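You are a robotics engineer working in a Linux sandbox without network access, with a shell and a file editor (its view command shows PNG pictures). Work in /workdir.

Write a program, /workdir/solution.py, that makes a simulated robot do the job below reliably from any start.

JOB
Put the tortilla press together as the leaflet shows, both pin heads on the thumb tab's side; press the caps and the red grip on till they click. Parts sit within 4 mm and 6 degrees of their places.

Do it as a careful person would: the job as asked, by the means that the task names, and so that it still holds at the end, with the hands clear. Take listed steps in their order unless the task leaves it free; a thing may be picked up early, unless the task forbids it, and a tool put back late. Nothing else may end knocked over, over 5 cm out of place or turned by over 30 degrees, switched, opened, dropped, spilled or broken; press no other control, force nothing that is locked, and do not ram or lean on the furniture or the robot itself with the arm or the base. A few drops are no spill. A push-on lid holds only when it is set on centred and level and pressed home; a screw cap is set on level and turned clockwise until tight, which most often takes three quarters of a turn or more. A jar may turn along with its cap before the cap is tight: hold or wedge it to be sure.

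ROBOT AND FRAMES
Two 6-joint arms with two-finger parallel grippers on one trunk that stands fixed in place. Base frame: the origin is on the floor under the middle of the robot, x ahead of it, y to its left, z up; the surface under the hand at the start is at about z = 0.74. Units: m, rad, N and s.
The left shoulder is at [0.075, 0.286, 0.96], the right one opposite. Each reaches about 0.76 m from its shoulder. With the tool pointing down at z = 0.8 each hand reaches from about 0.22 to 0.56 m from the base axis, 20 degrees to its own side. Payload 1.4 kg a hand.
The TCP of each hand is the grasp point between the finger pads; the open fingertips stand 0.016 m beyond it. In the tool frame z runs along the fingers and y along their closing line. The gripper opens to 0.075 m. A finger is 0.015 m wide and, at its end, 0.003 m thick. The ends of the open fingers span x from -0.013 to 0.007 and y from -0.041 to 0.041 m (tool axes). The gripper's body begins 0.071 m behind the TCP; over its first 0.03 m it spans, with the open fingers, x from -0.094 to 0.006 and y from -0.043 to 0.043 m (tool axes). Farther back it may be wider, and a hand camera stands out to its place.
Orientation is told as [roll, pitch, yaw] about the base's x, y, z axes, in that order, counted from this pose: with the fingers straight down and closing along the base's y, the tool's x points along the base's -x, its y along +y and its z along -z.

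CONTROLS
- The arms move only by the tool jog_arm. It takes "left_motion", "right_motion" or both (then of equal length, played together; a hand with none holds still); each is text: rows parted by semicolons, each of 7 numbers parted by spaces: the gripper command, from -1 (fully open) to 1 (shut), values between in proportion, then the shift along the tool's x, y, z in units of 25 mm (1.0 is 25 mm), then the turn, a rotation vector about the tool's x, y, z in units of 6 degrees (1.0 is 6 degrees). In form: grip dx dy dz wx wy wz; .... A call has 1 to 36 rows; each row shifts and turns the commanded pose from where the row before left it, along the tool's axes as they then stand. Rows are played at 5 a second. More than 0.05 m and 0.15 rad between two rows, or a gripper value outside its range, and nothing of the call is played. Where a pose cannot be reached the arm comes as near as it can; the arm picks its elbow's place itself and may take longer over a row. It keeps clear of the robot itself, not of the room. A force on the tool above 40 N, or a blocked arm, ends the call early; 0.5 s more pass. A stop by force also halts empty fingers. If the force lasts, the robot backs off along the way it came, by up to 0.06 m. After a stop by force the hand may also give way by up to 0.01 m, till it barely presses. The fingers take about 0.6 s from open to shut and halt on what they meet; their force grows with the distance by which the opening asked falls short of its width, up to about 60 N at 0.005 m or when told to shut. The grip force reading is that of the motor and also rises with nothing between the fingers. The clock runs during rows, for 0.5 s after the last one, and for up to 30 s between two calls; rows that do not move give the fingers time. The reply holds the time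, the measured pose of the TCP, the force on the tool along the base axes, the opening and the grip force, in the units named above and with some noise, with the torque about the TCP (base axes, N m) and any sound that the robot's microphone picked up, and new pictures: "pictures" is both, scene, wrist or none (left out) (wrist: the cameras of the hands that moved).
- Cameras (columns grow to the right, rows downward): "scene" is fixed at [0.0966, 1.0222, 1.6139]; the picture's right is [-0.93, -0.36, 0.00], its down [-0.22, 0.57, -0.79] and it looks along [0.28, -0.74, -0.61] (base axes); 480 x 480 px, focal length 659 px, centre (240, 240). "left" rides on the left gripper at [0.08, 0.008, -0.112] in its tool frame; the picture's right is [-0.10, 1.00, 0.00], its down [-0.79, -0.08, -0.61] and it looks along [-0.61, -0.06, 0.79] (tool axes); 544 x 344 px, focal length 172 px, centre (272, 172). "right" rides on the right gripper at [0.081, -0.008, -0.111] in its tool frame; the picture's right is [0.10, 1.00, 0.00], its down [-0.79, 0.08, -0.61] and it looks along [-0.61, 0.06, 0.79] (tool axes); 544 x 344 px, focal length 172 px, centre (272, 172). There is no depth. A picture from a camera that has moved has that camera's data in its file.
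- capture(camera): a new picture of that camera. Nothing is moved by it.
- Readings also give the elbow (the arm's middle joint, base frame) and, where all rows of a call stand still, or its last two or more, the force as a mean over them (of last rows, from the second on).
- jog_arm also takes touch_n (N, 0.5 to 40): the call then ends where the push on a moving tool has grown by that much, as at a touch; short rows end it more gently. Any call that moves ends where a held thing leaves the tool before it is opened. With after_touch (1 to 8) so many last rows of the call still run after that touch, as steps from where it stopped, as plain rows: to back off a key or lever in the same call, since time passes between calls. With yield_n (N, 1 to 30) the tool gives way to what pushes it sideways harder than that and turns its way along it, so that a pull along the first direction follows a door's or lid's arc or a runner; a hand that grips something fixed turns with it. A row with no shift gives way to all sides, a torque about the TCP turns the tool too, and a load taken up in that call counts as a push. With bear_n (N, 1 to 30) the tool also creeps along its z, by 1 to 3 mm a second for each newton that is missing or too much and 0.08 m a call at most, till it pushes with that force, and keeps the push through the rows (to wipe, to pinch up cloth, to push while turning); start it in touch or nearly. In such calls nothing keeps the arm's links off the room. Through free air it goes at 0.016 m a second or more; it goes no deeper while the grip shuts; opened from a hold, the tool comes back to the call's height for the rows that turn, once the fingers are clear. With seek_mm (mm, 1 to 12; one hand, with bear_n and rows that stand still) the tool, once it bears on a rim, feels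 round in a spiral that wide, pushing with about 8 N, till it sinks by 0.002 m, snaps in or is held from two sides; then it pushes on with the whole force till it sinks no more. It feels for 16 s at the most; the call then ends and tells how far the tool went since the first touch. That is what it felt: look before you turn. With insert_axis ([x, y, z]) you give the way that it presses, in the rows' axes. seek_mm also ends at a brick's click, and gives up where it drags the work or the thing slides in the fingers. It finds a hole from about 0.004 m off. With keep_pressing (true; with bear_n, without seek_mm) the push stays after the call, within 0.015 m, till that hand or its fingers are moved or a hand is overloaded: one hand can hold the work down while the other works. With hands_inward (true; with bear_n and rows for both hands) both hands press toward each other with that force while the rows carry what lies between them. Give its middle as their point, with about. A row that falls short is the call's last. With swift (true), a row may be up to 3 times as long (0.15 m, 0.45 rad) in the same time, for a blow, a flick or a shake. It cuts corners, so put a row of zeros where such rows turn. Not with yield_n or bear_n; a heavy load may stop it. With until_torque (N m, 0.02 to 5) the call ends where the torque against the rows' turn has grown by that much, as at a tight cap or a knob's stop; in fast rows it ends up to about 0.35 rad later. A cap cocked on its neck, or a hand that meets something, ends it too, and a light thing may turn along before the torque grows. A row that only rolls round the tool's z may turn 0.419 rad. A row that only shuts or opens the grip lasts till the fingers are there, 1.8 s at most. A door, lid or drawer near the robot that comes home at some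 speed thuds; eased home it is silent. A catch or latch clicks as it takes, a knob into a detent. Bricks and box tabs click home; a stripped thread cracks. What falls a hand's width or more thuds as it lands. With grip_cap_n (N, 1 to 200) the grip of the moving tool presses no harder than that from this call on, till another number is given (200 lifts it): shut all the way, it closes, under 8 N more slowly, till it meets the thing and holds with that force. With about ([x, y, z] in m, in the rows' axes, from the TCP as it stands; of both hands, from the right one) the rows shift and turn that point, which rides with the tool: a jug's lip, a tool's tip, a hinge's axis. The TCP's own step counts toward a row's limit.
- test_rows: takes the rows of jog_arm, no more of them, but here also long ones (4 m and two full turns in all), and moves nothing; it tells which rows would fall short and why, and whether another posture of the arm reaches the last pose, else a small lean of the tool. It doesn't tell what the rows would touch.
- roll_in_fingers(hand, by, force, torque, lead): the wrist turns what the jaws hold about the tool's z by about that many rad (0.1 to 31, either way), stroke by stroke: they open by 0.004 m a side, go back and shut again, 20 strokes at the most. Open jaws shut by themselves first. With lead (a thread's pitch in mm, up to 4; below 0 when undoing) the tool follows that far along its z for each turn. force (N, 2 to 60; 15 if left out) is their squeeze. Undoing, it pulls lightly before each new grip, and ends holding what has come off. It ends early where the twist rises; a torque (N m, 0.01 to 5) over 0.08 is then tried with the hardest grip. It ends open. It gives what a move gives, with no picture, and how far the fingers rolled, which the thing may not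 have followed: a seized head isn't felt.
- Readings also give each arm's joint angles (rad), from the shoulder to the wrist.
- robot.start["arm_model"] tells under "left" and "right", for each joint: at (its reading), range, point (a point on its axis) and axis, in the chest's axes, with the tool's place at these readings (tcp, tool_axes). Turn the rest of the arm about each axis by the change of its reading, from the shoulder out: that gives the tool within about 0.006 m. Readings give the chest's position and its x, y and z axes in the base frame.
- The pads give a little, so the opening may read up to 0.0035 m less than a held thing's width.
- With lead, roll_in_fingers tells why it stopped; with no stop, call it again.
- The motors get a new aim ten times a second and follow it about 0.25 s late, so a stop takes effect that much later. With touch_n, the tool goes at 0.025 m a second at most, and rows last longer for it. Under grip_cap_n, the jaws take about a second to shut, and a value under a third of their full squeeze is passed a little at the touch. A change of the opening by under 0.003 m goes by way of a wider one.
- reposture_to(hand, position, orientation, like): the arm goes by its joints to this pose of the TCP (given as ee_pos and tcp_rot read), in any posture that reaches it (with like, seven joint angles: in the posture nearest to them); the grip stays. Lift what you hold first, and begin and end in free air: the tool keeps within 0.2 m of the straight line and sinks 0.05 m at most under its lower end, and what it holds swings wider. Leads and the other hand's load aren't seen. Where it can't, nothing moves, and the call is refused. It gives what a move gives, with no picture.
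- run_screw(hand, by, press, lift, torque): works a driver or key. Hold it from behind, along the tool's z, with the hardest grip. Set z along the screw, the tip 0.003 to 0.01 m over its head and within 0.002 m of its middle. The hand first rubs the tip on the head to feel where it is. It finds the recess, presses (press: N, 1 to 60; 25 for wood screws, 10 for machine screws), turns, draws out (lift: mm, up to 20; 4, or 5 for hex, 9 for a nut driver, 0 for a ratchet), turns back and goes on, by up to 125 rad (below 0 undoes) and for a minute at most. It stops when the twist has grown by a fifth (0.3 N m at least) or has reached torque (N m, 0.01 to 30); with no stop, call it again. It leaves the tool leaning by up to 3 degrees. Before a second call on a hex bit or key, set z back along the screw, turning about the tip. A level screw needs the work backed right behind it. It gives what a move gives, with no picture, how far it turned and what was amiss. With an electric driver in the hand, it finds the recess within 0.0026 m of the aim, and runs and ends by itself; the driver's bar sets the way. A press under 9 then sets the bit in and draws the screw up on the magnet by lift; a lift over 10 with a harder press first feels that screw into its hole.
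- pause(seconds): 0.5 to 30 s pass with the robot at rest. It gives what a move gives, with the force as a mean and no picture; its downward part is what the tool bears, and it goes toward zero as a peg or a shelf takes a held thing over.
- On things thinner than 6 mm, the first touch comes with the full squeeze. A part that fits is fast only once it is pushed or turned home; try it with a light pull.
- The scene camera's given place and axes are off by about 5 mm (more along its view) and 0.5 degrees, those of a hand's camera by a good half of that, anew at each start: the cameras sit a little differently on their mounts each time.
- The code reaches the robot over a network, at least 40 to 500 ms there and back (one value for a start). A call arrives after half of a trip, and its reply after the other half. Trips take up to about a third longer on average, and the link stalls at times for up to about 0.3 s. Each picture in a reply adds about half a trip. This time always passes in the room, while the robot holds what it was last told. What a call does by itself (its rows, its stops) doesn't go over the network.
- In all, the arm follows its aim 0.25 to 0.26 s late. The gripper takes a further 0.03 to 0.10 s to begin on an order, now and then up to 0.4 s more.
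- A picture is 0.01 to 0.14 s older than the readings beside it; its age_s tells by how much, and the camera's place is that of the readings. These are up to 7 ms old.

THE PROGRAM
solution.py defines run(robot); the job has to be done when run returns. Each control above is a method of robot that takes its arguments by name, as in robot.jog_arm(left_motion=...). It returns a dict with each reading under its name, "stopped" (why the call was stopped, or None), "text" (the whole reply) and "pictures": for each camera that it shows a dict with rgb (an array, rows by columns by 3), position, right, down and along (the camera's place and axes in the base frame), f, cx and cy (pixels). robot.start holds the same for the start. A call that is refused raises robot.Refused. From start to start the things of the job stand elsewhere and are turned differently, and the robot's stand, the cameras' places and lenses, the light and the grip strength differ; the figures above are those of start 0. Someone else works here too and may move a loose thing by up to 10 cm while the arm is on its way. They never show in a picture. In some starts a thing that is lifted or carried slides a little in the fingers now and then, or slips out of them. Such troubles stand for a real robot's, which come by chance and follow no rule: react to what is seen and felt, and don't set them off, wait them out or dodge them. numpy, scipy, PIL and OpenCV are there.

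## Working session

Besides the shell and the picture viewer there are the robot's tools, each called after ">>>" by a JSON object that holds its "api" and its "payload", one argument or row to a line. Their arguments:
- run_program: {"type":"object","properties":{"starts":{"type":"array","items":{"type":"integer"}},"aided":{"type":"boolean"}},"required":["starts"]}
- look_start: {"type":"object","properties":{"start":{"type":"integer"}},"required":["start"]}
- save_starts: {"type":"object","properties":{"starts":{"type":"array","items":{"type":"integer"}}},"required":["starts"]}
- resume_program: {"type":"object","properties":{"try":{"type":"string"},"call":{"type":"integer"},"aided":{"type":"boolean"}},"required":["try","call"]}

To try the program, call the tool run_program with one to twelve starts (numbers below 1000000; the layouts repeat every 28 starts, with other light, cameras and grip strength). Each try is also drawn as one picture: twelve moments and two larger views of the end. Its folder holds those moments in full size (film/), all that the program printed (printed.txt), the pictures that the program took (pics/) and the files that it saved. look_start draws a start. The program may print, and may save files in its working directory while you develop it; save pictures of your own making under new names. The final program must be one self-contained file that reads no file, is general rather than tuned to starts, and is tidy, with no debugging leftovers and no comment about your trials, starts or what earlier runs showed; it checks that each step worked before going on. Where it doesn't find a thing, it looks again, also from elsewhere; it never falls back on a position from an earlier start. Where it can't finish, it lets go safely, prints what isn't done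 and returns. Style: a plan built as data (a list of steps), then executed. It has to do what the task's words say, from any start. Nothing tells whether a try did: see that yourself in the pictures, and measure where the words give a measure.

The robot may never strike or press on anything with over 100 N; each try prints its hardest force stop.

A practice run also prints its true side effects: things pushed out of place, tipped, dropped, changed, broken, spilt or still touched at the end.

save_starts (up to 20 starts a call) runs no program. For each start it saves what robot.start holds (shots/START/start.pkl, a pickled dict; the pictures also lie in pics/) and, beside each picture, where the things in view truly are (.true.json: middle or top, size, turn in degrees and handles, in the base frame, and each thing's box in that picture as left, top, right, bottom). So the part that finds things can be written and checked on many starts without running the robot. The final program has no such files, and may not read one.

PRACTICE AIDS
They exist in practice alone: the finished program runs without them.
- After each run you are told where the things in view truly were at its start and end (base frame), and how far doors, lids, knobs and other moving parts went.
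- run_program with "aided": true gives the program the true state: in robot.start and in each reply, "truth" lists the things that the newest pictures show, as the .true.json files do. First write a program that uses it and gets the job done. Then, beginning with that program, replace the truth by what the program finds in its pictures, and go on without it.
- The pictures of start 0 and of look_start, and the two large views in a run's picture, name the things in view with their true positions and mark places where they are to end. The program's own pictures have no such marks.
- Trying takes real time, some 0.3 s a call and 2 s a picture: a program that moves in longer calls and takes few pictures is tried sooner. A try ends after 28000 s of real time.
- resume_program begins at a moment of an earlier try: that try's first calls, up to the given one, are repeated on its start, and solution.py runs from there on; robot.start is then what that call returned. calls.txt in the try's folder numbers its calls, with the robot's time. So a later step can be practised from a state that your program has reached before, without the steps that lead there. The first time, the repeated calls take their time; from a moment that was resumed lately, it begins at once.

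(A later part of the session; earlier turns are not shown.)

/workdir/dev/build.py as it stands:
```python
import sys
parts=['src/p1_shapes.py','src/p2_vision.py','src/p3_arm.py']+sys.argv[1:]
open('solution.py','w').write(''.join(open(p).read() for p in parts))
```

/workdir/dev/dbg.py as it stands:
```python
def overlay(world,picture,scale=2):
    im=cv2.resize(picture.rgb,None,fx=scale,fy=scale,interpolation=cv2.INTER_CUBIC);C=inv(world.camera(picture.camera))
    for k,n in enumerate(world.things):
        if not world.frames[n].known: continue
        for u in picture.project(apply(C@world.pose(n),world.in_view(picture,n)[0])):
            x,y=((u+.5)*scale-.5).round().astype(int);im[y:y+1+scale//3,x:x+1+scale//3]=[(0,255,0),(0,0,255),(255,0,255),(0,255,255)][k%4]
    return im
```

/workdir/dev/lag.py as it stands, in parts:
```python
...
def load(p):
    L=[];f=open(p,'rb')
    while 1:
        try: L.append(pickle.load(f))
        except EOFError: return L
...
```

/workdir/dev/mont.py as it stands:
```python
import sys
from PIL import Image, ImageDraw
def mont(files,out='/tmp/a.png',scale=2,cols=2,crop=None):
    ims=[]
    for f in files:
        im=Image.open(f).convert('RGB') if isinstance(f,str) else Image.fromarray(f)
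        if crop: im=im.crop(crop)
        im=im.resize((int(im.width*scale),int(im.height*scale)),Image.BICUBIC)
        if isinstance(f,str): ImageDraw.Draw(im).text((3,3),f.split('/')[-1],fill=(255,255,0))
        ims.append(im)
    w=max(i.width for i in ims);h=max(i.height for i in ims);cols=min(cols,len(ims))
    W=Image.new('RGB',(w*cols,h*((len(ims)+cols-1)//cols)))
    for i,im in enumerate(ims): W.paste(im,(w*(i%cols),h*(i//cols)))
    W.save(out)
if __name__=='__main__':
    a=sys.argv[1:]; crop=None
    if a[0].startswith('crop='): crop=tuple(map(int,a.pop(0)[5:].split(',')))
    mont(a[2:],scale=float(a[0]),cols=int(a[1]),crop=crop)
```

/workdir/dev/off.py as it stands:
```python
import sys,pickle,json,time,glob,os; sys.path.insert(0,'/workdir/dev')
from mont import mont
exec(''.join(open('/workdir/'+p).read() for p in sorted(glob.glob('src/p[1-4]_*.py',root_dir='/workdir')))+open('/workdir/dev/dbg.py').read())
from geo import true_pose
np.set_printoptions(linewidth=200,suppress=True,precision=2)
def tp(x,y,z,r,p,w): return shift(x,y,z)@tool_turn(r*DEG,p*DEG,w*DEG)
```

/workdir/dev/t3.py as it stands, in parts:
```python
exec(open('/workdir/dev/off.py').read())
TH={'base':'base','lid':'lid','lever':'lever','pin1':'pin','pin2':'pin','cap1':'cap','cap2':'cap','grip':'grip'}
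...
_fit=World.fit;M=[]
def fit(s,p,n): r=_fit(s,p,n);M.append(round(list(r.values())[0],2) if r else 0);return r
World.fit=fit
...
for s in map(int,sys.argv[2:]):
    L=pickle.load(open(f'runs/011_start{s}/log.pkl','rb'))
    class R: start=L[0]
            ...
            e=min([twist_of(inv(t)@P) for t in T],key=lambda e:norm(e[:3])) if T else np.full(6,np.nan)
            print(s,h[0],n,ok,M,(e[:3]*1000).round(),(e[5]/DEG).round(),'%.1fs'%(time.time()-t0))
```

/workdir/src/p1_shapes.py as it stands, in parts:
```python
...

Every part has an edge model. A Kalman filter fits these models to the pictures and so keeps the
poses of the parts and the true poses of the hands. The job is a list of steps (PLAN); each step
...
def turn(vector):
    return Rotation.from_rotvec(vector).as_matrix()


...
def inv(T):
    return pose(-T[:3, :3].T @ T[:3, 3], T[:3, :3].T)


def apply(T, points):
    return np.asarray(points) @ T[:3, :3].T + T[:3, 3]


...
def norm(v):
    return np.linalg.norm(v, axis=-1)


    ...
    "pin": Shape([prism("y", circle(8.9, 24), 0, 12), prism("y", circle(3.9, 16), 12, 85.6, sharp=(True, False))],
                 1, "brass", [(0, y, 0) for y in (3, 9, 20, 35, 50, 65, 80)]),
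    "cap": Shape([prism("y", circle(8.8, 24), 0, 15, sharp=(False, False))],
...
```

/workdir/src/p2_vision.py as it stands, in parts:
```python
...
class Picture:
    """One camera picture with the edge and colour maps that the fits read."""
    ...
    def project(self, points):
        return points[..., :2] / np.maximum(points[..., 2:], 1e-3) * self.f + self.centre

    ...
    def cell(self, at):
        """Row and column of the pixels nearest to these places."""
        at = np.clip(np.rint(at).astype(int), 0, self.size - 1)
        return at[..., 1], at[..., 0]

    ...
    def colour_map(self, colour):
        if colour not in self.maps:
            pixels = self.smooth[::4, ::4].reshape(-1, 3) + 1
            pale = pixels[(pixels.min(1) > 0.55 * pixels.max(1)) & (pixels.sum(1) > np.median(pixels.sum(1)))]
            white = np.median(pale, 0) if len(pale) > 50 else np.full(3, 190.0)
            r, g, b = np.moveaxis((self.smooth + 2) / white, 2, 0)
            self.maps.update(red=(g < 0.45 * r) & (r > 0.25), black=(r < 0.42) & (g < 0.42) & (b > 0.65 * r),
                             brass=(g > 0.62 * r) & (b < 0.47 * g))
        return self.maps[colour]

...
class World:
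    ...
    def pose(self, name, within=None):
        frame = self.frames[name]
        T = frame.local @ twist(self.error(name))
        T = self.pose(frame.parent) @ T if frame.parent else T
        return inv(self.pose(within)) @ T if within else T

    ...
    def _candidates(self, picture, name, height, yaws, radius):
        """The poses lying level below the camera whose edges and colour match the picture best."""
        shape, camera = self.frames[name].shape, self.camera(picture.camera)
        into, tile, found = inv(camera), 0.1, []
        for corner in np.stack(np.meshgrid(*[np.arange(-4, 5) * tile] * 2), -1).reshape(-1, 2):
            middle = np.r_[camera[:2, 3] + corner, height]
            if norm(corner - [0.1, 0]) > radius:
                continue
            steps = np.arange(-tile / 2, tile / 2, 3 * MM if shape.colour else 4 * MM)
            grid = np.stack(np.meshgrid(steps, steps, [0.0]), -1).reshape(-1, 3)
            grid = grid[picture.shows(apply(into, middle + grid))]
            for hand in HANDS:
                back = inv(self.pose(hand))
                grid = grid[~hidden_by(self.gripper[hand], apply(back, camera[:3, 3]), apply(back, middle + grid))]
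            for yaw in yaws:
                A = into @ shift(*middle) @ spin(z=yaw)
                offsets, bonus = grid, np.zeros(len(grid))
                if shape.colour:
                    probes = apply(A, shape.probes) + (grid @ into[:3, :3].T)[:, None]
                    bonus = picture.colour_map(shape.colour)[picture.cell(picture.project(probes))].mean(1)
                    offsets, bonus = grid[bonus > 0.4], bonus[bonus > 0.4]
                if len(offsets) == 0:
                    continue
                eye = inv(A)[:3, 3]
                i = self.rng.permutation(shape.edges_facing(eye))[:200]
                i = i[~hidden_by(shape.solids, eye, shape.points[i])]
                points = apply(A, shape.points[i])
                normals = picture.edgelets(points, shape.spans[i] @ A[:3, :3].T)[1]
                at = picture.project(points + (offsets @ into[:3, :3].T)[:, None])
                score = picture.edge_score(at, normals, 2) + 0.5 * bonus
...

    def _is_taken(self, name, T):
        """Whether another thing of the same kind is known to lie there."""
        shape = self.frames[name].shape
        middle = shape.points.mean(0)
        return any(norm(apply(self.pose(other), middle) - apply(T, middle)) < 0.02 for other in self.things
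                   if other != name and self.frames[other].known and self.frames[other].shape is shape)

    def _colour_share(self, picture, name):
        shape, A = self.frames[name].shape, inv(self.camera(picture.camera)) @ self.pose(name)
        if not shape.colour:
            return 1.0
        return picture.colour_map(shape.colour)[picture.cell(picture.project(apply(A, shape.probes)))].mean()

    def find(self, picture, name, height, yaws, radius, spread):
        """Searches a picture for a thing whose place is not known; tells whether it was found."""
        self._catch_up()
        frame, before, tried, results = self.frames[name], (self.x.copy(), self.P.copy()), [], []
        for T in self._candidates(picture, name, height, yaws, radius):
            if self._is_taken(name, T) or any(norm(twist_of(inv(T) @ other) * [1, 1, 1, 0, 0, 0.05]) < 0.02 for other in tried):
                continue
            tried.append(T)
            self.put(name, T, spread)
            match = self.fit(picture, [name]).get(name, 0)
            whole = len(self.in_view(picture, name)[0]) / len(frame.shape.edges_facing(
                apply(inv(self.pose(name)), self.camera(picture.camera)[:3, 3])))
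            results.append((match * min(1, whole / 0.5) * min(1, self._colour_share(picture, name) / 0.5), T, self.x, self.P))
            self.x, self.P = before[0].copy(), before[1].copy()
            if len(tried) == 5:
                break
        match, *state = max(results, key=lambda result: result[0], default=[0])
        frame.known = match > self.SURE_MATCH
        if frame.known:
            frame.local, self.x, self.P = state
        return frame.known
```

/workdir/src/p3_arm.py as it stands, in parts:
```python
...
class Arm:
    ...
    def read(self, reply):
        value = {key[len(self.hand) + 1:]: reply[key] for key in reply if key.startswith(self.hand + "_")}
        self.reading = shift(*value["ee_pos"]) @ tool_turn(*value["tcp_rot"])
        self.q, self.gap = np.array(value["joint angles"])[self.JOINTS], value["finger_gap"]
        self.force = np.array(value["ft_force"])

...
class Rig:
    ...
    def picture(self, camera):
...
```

View /tmp/a.png

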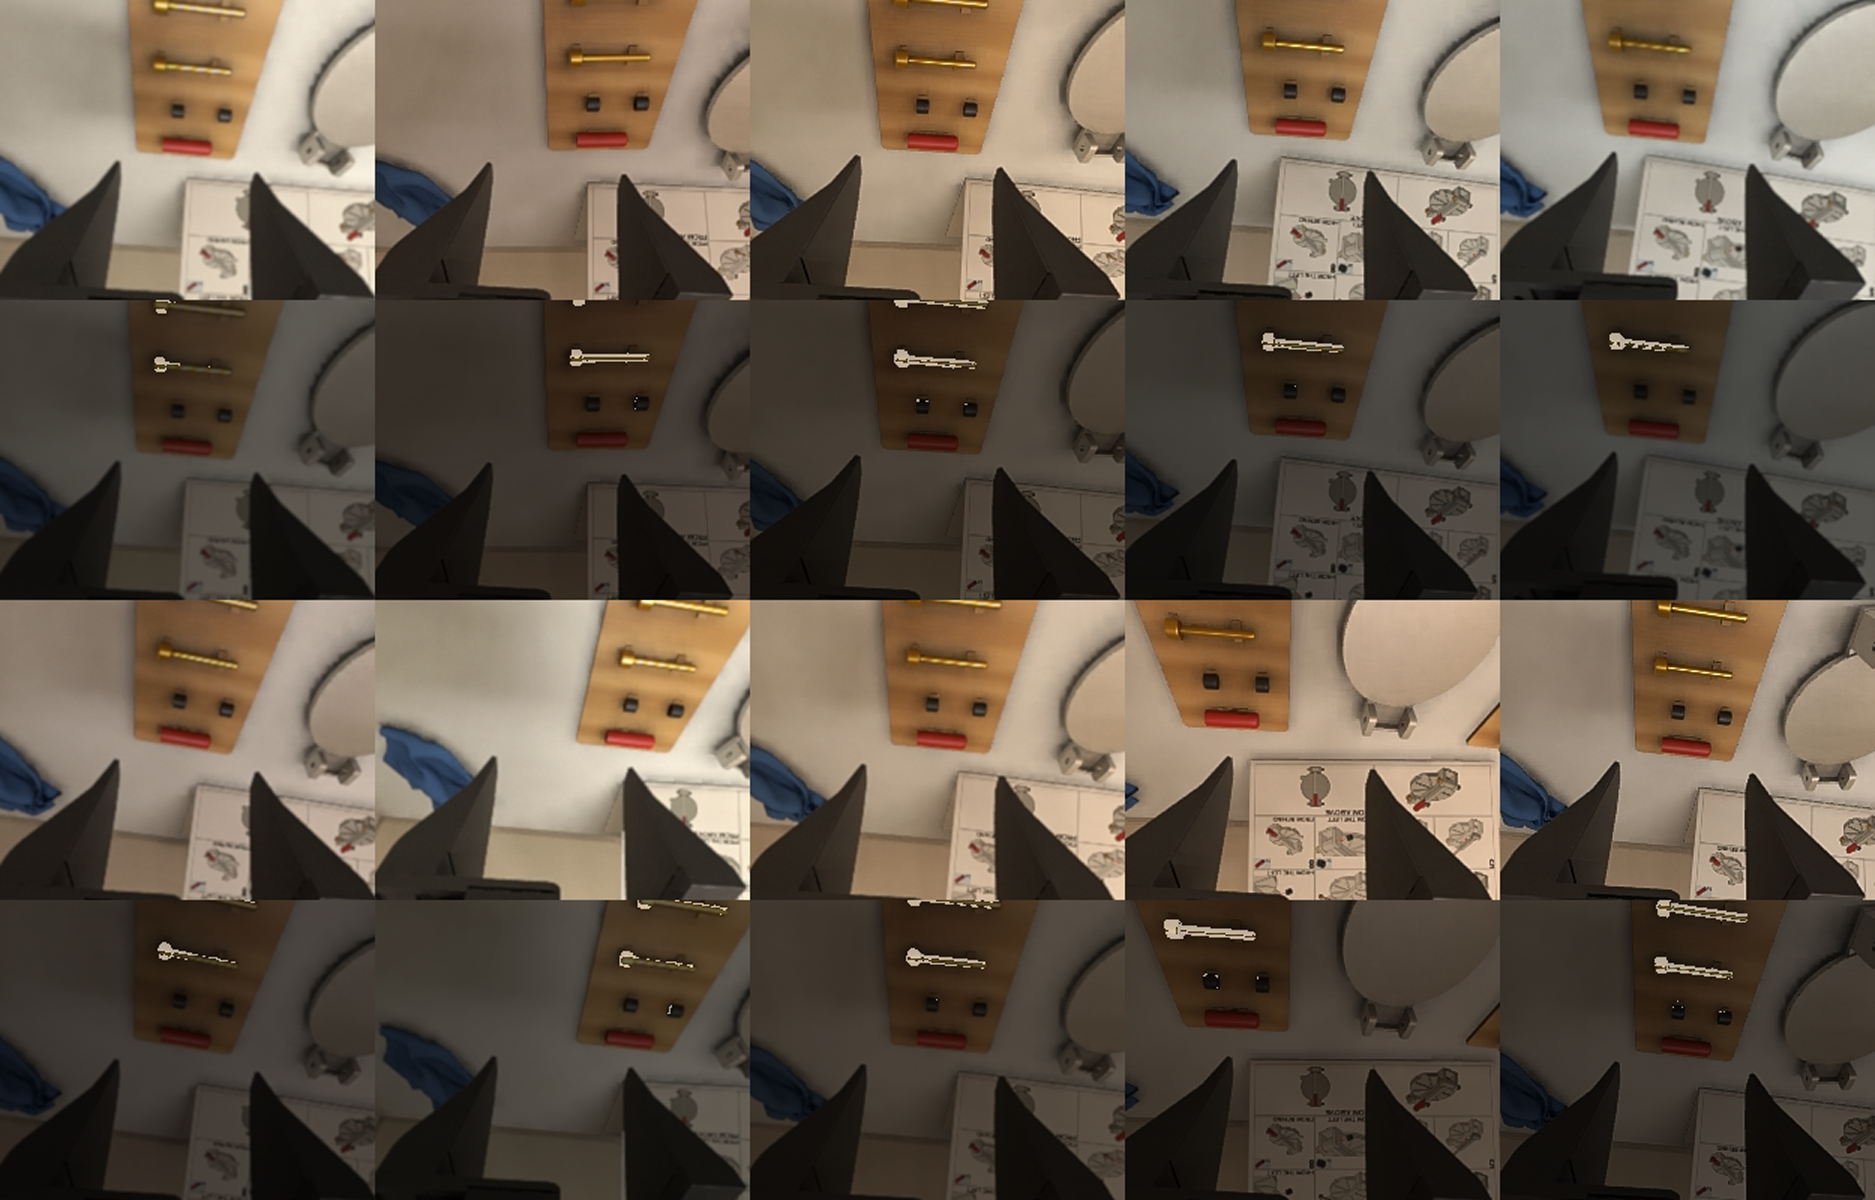

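```bash
cd /workdir; cat > dev/t4.py <<'E'
exec(open('/workdir/dev/off.py').read())
ims=[]
for s in (2,4,7,10,12,14,17,20,24,26):
    L=pickle.load(open(f'runs/011_start{s}/log.pkl','rb'))
    p=Picture('right',L[2]['pictures']['right'])
    pixels = p.smooth[::4, ::4].reshape(-1, 3) + 1
    pale = pixels[(pixels.min(1) > 0.55 * pixels.max(1)) & (pixels.sum(1) > np.median(pixels.sum(1)))]
    white = np.median(pale, 0)
    r, g, b = np.moveaxis((p.smooth + 2) / white, 2, 0)
    y=(2*g-r-b)/(r+g+b+0.3)
    y=cv2.GaussianBlur(y.astype(np.float32),(0,0),0.8)
    y8=(y*800+100).clip(0,255).astype(np.uint8)
    m=(y8.astype(int)-cv2.medianBlur(y8,41)>20)&(b<0.7*g)
    a=np.repeat(y8[0:200,150:400,None],3,2);b=(p.rgb[0:200,150:400]*0.4+m[0:200,150:400,None]*150).astype(np.uint8)
    ims.append(np.vstack([a,b]))
im=np.vstack([np.hstack(ims[:5]),np.hstack(ims[5:])])
cv2.imwrite('/tmp/a.png',cv2.resize(im,None,fx=1.3,fy=1.3,interpolation=cv2.INTER_CUBIC)[:,:,::-1])
E
OMP_NUM_THREADS=1 python3 dev/t4.py
```

```text
(no output)
```

View /tmp/a.png

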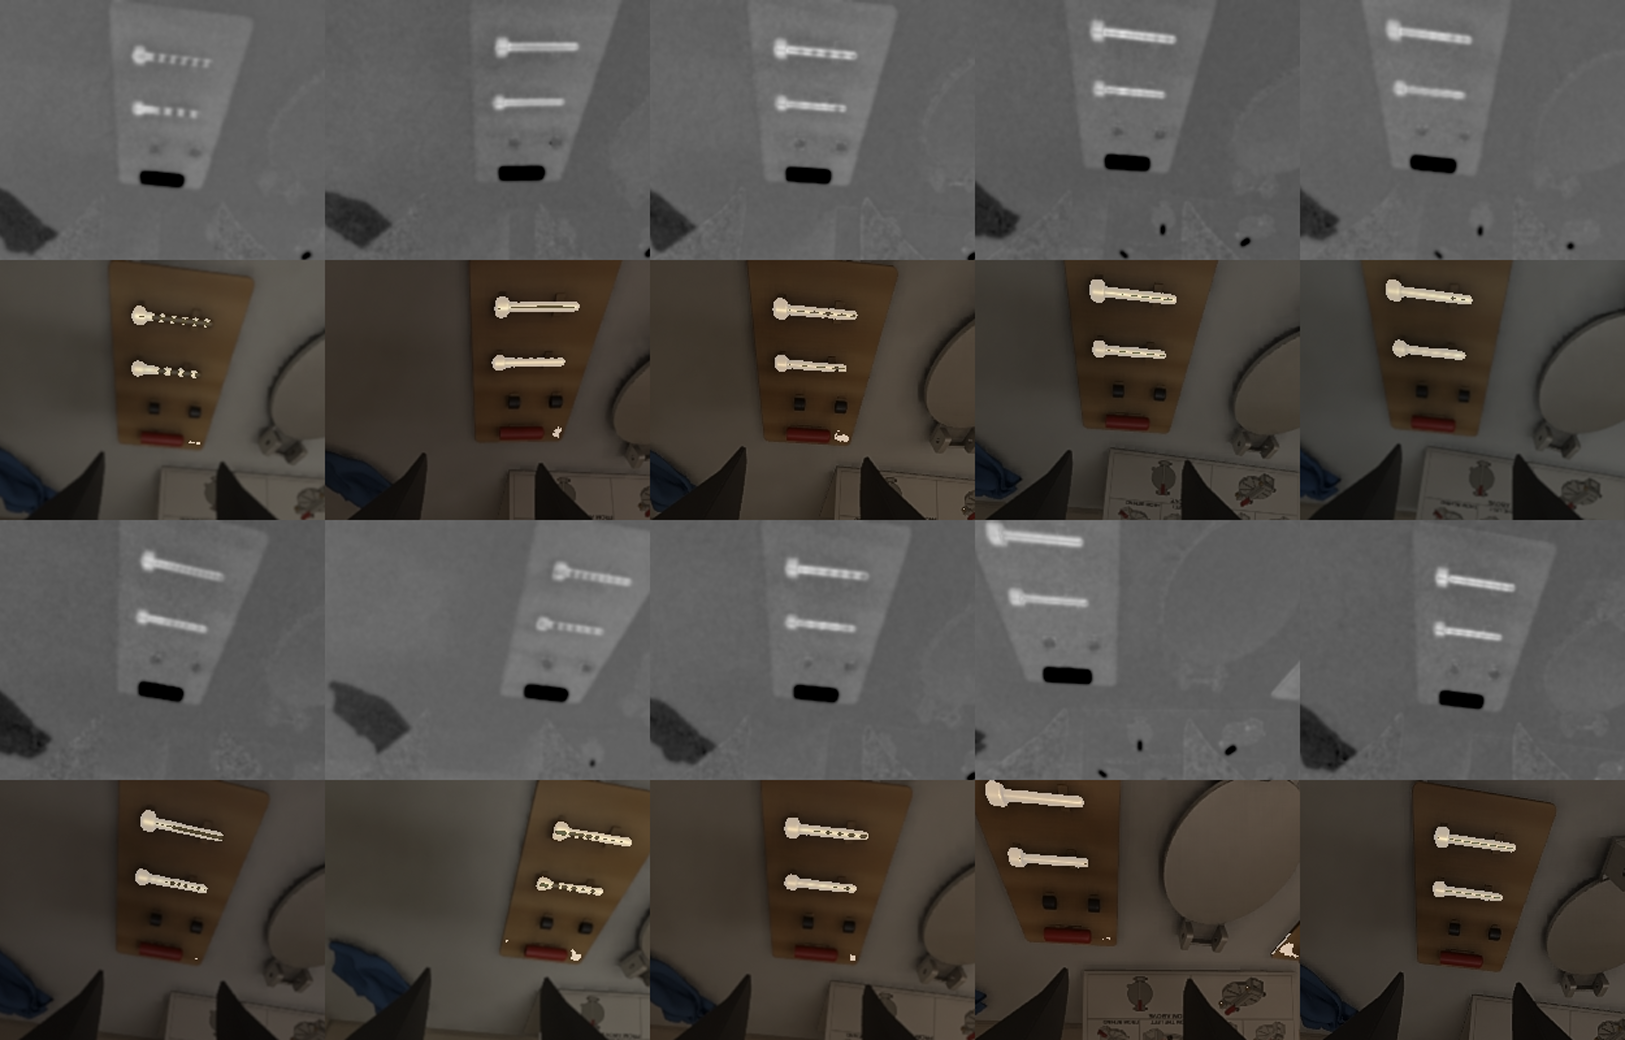

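```bash
cd /workdir; python3 - <<'E'
p='src/p2_vision.py';s=open(p).read()
s=s.replace("""            self.maps.update(red=(g < 0.45 * r) & (r > 0.25), black=(r < 0.42) & (g < 0.42) & (b > 0.65 * r),
                             brass=(g > 0.62 * r) & (b < 0.47 * g))
""","""            yellow = cv2.GaussianBlur((2 * g - r - b) / (r + g + b + 0.3), (0, 0), 0.8)
            self.maps.update(red=(g < 0.45 * r) & (r > 0.25), black=(r < 0.42) & (g < 0.42) & (b > 0.65 * r),
                             brass=cv2.morphologyEx((yellow - 0.06) / 0.05, cv2.MORPH_CLOSE, np.ones((3, 3))).clip(0, 1))
""")
open(p,'w').write(s)
p='src/p1_shapes.py';s=open(p).read()
s=s.replace("""[(0, y, 0) for y in (3, 9, 20, 35, 50, 65, 80)]""","""[(x, y, 0) for x in (-6, 6) for y in (3, 9)] + [(0, y, 0) for y in range(17, 85, 11)]""")
open(p,'w').write(s)
E
OMP_NUM_THREADS=1 python3 dev/t3.py 0 2 4 7 10 12 14 17 20 24 26 | grep pin
```

```text
2 r pin1 False [np.float64(0.67)] [-12. -14.  -0.] 0.0 0.2s
2 r pin2 True [np.float64(0.89)] [-13. -14.  -0.] -1.0 0.2s
4 r pin1 True [np.float64(0.54), np.float64(0.67)] [-1. -7. -0.] 1.0 0.3s
4 r pin2 False [] [-430.  224. -757.] -2.0 0.1s
7 r pin1 True [np.float64(0.73), np.float64(0.63), np.float64(0.62)] [22.  2. -1.] -2.0 0.3s
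7 r pin2 False [np.float64(0.45)] [ 10. -19.  -0.] -12.0 0.2s
10 r pin1 True [np.float64(0.88), np.float64(0.63), np.float64(0.72), np.float64(0.71), np.float64(0.38)] [-13.  -1.  -0.] -3.0 0.5s
10 r pin2 True [np.float64(0.7), np.float64(0.66), np.float64(0.71), np.float64(0.83)] [-14.  -4.  -0.] -3.0 0.4s
12 r pin1 True [np.float64(0.65), np.float64(0.73), np.float64(0.86)] [-4.  7.  0.] 0.0 0.4s
12 r pin2 False [np.float64(0.3)] [-8. 40. -0.] -6.0 0.2s
14 r pin1 True [np.float64(0.88), np.float64(0.69)] [-3. -8. -1.] -0.0 0.3s
14 r pin2 False [np.float64(0.48)] [ -1. -35.  -0.] 0.0 0.2s
17 r pin1 False [] [-450.  152. -757.] 0.0 0.1s
17 r pin2 False [] [-450.  152. -757.] 0.0 0.1s
20 r pin1 True [np.float64(0.61), np.float64(0.66), np.float64(0.74), np.float64(0.55)] [-5. -8. -1.] 1.0 0.4s
20 r pin2 True [np.float64(0.6), np.float64(0.38)] [-6. -8. -1.] -3.0 0.2s
24 r pin1 True [np.float64(0.77), np.float64(0.74), np.float64(0.73), np.float64(0.68), np.float64(0.63)] [15. -9.  0.] 1.0 0.5s
24 r pin2 True [np.float64(0.74), np.float64(0.62), np.float64(0.7)] [18. -8. -0.] 3.0 0.3s
26 r pin1 True [np.float64(0.66), np.float64(0.71), np.float64(0.53), np.float64(0.57), np.float64(0.62)] [-2. -2. -1.] 1.0 0.6s
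26 r pin2 True [np.float64(0.63), np.float64(0.56), np.float64(0.49)] [-3. -2. -1.] 0.0 0.4s
```

```bash
cd /workdir; python3 - <<'E'
p='src/p2_vision.py';s=open(p).read()
s=s.replace("""            yellow = cv2.GaussianBlur((2 * g - r - b) / (r + g + b + 0.3), (0, 0), 0.8)
""","""            yellow = cv2.GaussianBlur((2 * g - r - b) / (r + g + b + 0.3), (0, 0), 0.8).clip(0, 0.25)
            around = cv2.medianBlur((1000 * yellow).astype(np.uint8), 51).clip(25, 70) / 1000
""")
s=s.replace("""brass=cv2.morphologyEx((yellow - 0.06) / 0.05, cv2.MORPH_CLOSE, np.ones((3, 3))).clip(0, 1))""","""brass=cv2.dilate((yellow - around - 0.015) / 0.04, np.ones((3, 3))).clip(0, 1))""")
s=s.replace("""        into, tile, found = inv(camera), 0.1, []
""","""        into, tile, found, centre = inv(camera), 0.1, [], shape.points.mean(0)
        taken = [apply(self.pose(other), centre) for other in self.things
                 if other != name and self.frames[other].known and self.frames[other].shape is shape]
""")
s=s.replace("""                offsets, bonus = grid, np.zeros(len(grid))
                if shape.colour:
                    probes = apply(A, shape.probes) + (grid @ into[:3, :3].T)[:, None]
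                    bonus = picture.colour_map(shape.colour)[picture.cell(picture.project(probes))].mean(1)
                    offsets, bonus = grid[bonus > 0.4], bonus[bonus > 0.4]
""","""                offsets = grid
                for place in taken:
                    offsets = offsets[norm(offsets + middle + turn([0, 0, yaw]) @ centre - place) > 0.02]
                bonus = np.zeros(len(offsets))
                if shape.colour:
                    probes = apply(A, shape.probes) + (offsets @ into[:3, :3].T)[:, None]
                    bonus = picture.colour_map(shape.colour)[picture.cell(picture.project(probes))].mean(1)
                    offsets, bonus = offsets[bonus > 0.4], bonus[bonus > 0.4]
""")
a=s.index("    def _is_taken");b=s.index("    def _colour_share")
s=s[:a]+s[b:]
s=s.replace("if self._is_taken(name, T) or any(","if any(")
s=s.replace("min(1, self._colour_share(picture, name) / 0.5)","min(1, self._colour_share(picture, name) / 0.8)")
open(p,'w').write(s)
E
sed -i 's/M.append(round(list(r.values())\[0\],2) if r else 0)/M.append(round(float(list(r.values())[0]),2) if r else 0)/' dev/t3.py
OMP_NUM_THREADS=1 python3 dev/t3.py 0 2 4 7 10 12 14 17 20 24 26 | grep ' r '
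```

```text
2 r grip False [0.85, 0.71, 0.45, 0.57] [ -5. -12.   0.] 24.0 0.3s
2 r pin1 True [0.69, 0.45, 0.54, 0.45, 0.57] [-13. -14.  -0.] 2.0 0.5s
2 r pin2 True [0.75, 0.42, 0.45, 0.38, 0.45] [-14. -12.  -1.] 0.0 0.5s
2 r cap1 True [0.92, 0.83, 0.83, 0, 0.67] [-12. -15.  -0.] -11.0 0.2s
2 r cap2 True [0.92, 0, 0.63, 0, 0] [-10. -14.  -0.] -6.0 0.2s
4 r grip True [0.88, 0.52, 0.61, 0.48] [-1. -6. -0.] -1.0 0.3s
4 r pin1 True [0.71, 0.74, 0.7, 0.54, 0.3] [-2. -5. -1.] 1.0 0.6s
4 r pin2 False [0.54, 0.4, 0.4, 0.37, 0.31] [-5. -5. -0.] -26.0 0.5s
4 r cap1 True [0.96, 0.94, 0.74, 0.7, 0.69] [-0. -5. -0.] -1.0 0.2s
4 r cap2 True [0.9, 0.76, 0, 0.54, 0.49] [-1. -6. -0.] -7.0 0.2s
7 r grip True [0.81, 0.8, 0.56, 0.53, 0.61] [-52. -13.   0.] -14.0 0.3s
7 r pin1 True [0.71, 0.5, 0.63, 0.46, 0.56] [ 6. -3. -1.] -5.0 0.5s
7 r pin2 True [0.67, 0.85, 0.52, 0.37, 0.47] [ 7. -7. -0.] -5.0 0.5s
7 r cap1 True [0.97, 0.96, 0.66, 0.66, 0] [-45. -10.  -0.] -0.0 0.2s
7 r cap2 True [0.97, 0.66, 0, 0, 0] [-41. -11.   0.] -6.0 0.2s
10 r grip True [0.83, 0.56, 0.59, 0.67, 0.39] [-11.  -6.   1.] -1.0 0.3s
10 r pin1 True [0.88, 0.72, 0.7, 0.49, 0.6] [-13.   0.  -0.] -3.0 0.5s
10 r pin2 True [0.72, 0.72, 0.58, 0.58, 0.49] [-14.  -2.  -1.] -2.0 0.5s
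10 r cap1 True [0.94, 0.9, 0.78, 0.87, 0] [-10.  -4.  -0.] 8.0 0.2s
10 r cap2 True [0.9, 0.87, 0, 0.73, 0.44] [-11.  -4.  -0.] -14.0 0.3s
12 r grip True [0.85, 0.73, 0.78, 0.53, 0.48] [-8.  1.  1.] -1.0 0.4s
12 r pin1 True [0.65, 0.72, 0.66, 0.76, 0.85] [-8.  7.  1.] -1.0 0.6s
12 r pin2 True [0.77, 0.52, 0.39, 0.57, 0.61] [-9.  6. -0.] 0.0 0.6s
12 r cap1 True [0.93, 0.94, 0.7, 0.72, 0.68] [-6.  6. -0.] -0.0 0.2s
12 r cap2 True [0.93, 0.68, 0, 0.73, 0] [-7.  5. -0.] -0.0 0.2s
14 r grip False [0.88, 0.74, 0.55, 0.53] [ 9. -6.  0.] 24.0 0.3s
14 r pin1 True [0.64, 0.88, 0.87, 0.51, 0.54] [-8. -8. -1.] -1.0 0.7s
14 r pin2 True [0.64, 0.41, 0.45, 0.38, 0.28] [-7. -7. -1.] 0.0 0.6s
14 r cap1 True [0.88, 0.93, 0.71, 0.75, 0.69] [ -5. -10.  -0.] -0.0 0.2s
14 r cap2 True [0.88, 0.71, 0.7, 0, 0] [-5. -9. -0.] -11.0 0.2s
17 r grip True [0.82, 0.62, 0.59, 0.59] [ 3. -2.  0.] 0.0 0.3s
17 r pin1 True [0.71, 0.84, 0.6, 0.5, 0.65] [ 0. -4. -0.] 1.0 0.6s
17 r pin2 True [0.73, 0.64, 0.55, 0.53, 0.55] [ 1. -3. -1.] 2.0 0.6s
17 r cap1 True [0.82, 0.89, 0.85, 0.83, 0] [ 1. -3. -0.] -5.0 0.2s
17 r cap2 True [0.82, 0.85, 0, 0.44, 0.27] [ 1. -2. -0.] -6.0 0.2s
20 r grip True [0.88, 0.84, 0.75, 0.72, 0.64] [-11. -16.   0.] -1.0 0.3s
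20 r pin1 True [0.61, 0.7, 0.64, 0.44] [-15. -15.  -1.] -2.0 0.5s
20 r pin2 True [0.6, 0.59, 0.37, 0.41, 0.39] [-14. -12.  -1.] -4.0 0.5s
20 r cap1 True [0.82, 0.88, 0.78, 0, 0.45] [-10. -15.  -0.] 11.0 0.2s
20 r cap2 True [0.81, 0.83, 0, 0.49, 0] [-12. -14.  -0.] -17.0 0.2s
24 r base True [0.81, 0.55, 0.49, 0.39, 0.35] [10. -5.  1.] 1.0 1.2s
24 r grip True [0.86, 0.7, 0.56, 0.49] [18. -5.  1.] 2.0 0.3s
24 r pin1 True [0.72, 0.74, 0.64, 0.72, 0.53] [ 18. -13.  -1.] 3.0 0.6s
24 r pin2 True [0.81, 0.52, 0.73, 0.5, 0.57] [ 16. -13.   0.] 1.0 0.5s
24 r cap1 True [0.96, 0.99, 0.68, 0.76, 0.68] [16. -9.  0.] 0.0 0.2s
24 r cap2 True [0.96, 0.76, 0, 0, 0] [ 19. -10.  -0.] 5.0 0.2s
26 r grip True [0.87, 0.72, 0.58, 0.63, 0.44] [-16.  -4.   1.] -9.0 0.4s
26 r pin1 True [0.63, 0.7, 0.63, 0.52, 0.62] [-10.  -3.  -1.] 0.0 0.6s
26 r pin2 True [0.71, 0.45, 0.56, 0.6, 0.27] [-10.  -2.  -1.] -1.0 0.5s
26 r cap1 True [0.93, 0.87, 0.92, 0.77, 0.74] [-8. -4. -0.] -0.0 0.2s
26 r cap2 True [0.87, 0.92, 0, 0.49, 0] [-6. -3.  0.] 10.0 0.2s
```

```bash
cd /workdir; ls runs/011_start7 runs/011_start7/pics | head -30; python3 - <<'E'
import json,glob
for f in ['shots/7/pics/000_scene.true.json']:
    for t in json.load(open(f))['things']: print(t['name'],t['centre'],t['yaw'])
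E
cat runs/011_start7/printed.txt | head -20; cat runs/011_start7/calls.txt | cut -c1-150
```

```text
runs/011_start7:
calls.txt
film
film.png
log.pkl
pics
printed.txt
solution.py

runs/011_start7/pics:
000_left.json
000_left.png
000_right.json
000_right.png
000_scene.json
000_scene.png
005_left.json
005_left.png
007_right.json
007_right.png
008_scene.json
008_scene.png
press base [0.499, 0.025, 0.775] -86.0
press lid [0.526, 0.339, 0.769] -86.0
press lever [0.526, 0.216, 0.767] -86.0
brass pin [0.45, -0.209, 0.757] -180.0
brass pin [0.505, -0.209, 0.757] -180.0
lever grip [0.612, -0.205, 0.759] -180.0
pin cap [0.559, -0.162, 0.757] 180.0
pin cap [0.559, -0.222, 0.757] 180.0
lid board [0.52, 0.301, 0.748] -86.0
pin board [0.525, -0.205, 0.746] -90.0
left [  6.3  19.5 -19.  -11.8   4.8  -4.9]right [ -5.7  18.4 -18.1  -6.9  11.7  10.2]1 1.2 s reposture_to
2 2.3 s jog_arm
3 3.7 s reposture_to
4 4.8 s jog_arm
5 5.0 s capture
6 5.3 s capture
7 5.6 s capture
```

```bash
cd /workdir; sed -i 's/print(s,h\[0\],n,ok,M,/print(s,h[0],n,ok,M,(P[:3,3]*1000).round(),/' dev/t3.py; OMP_NUM_THREADS=1 python3 dev/t3.py 0 7; python3 dev/mont.py 1.5 2 runs/011_start7/pics/000_scene.png runs/011_start7/pics/008_scene.png
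```

```text
7 l lid True [0.75, 0.39, 0.28, 0.37, 0.39] [524. 338. 755.] [13. -4. -1.] -4.0 1.8s
7 l lever True [0.87, 0.44, 0.53, 0.87, 0.45] [424. 221. 766.] [-10.  12.  -1.] -7.0 1.2s
7 l base True [0.85, 0.5, 0.33, 0.24, 0.27] [463.  30. 740.] [-36.   8.   0.] -8.0 1.3s
7 r grip True [0.81, 0.8, 0.56, 0.53, 0.61] [ 560. -253.  759.] [-52. -13.   0.] -14.0 0.3s
7 r pin1 True [0.71, 0.5, 0.63, 0.46, 0.56] [ 456. -256.  756.] [ 6. -3. -1.] -5.0 0.6s
7 r pin2 True [0.67, 0.85, 0.52, 0.37, 0.47] [ 457. -259.  757.] [ 7. -7. -0.] -5.0 0.6s
7 r cap1 True [0.97, 0.96, 0.66, 0.66, 0] [ 514. -240.  757.] [-45. -10.  -0.] -0.0 0.2s
7 r cap2 True [0.97, 0.66, 0, 0, 0] [ 518. -181.  757.] [-41. -11.   0.] -6.0 0.2s
```

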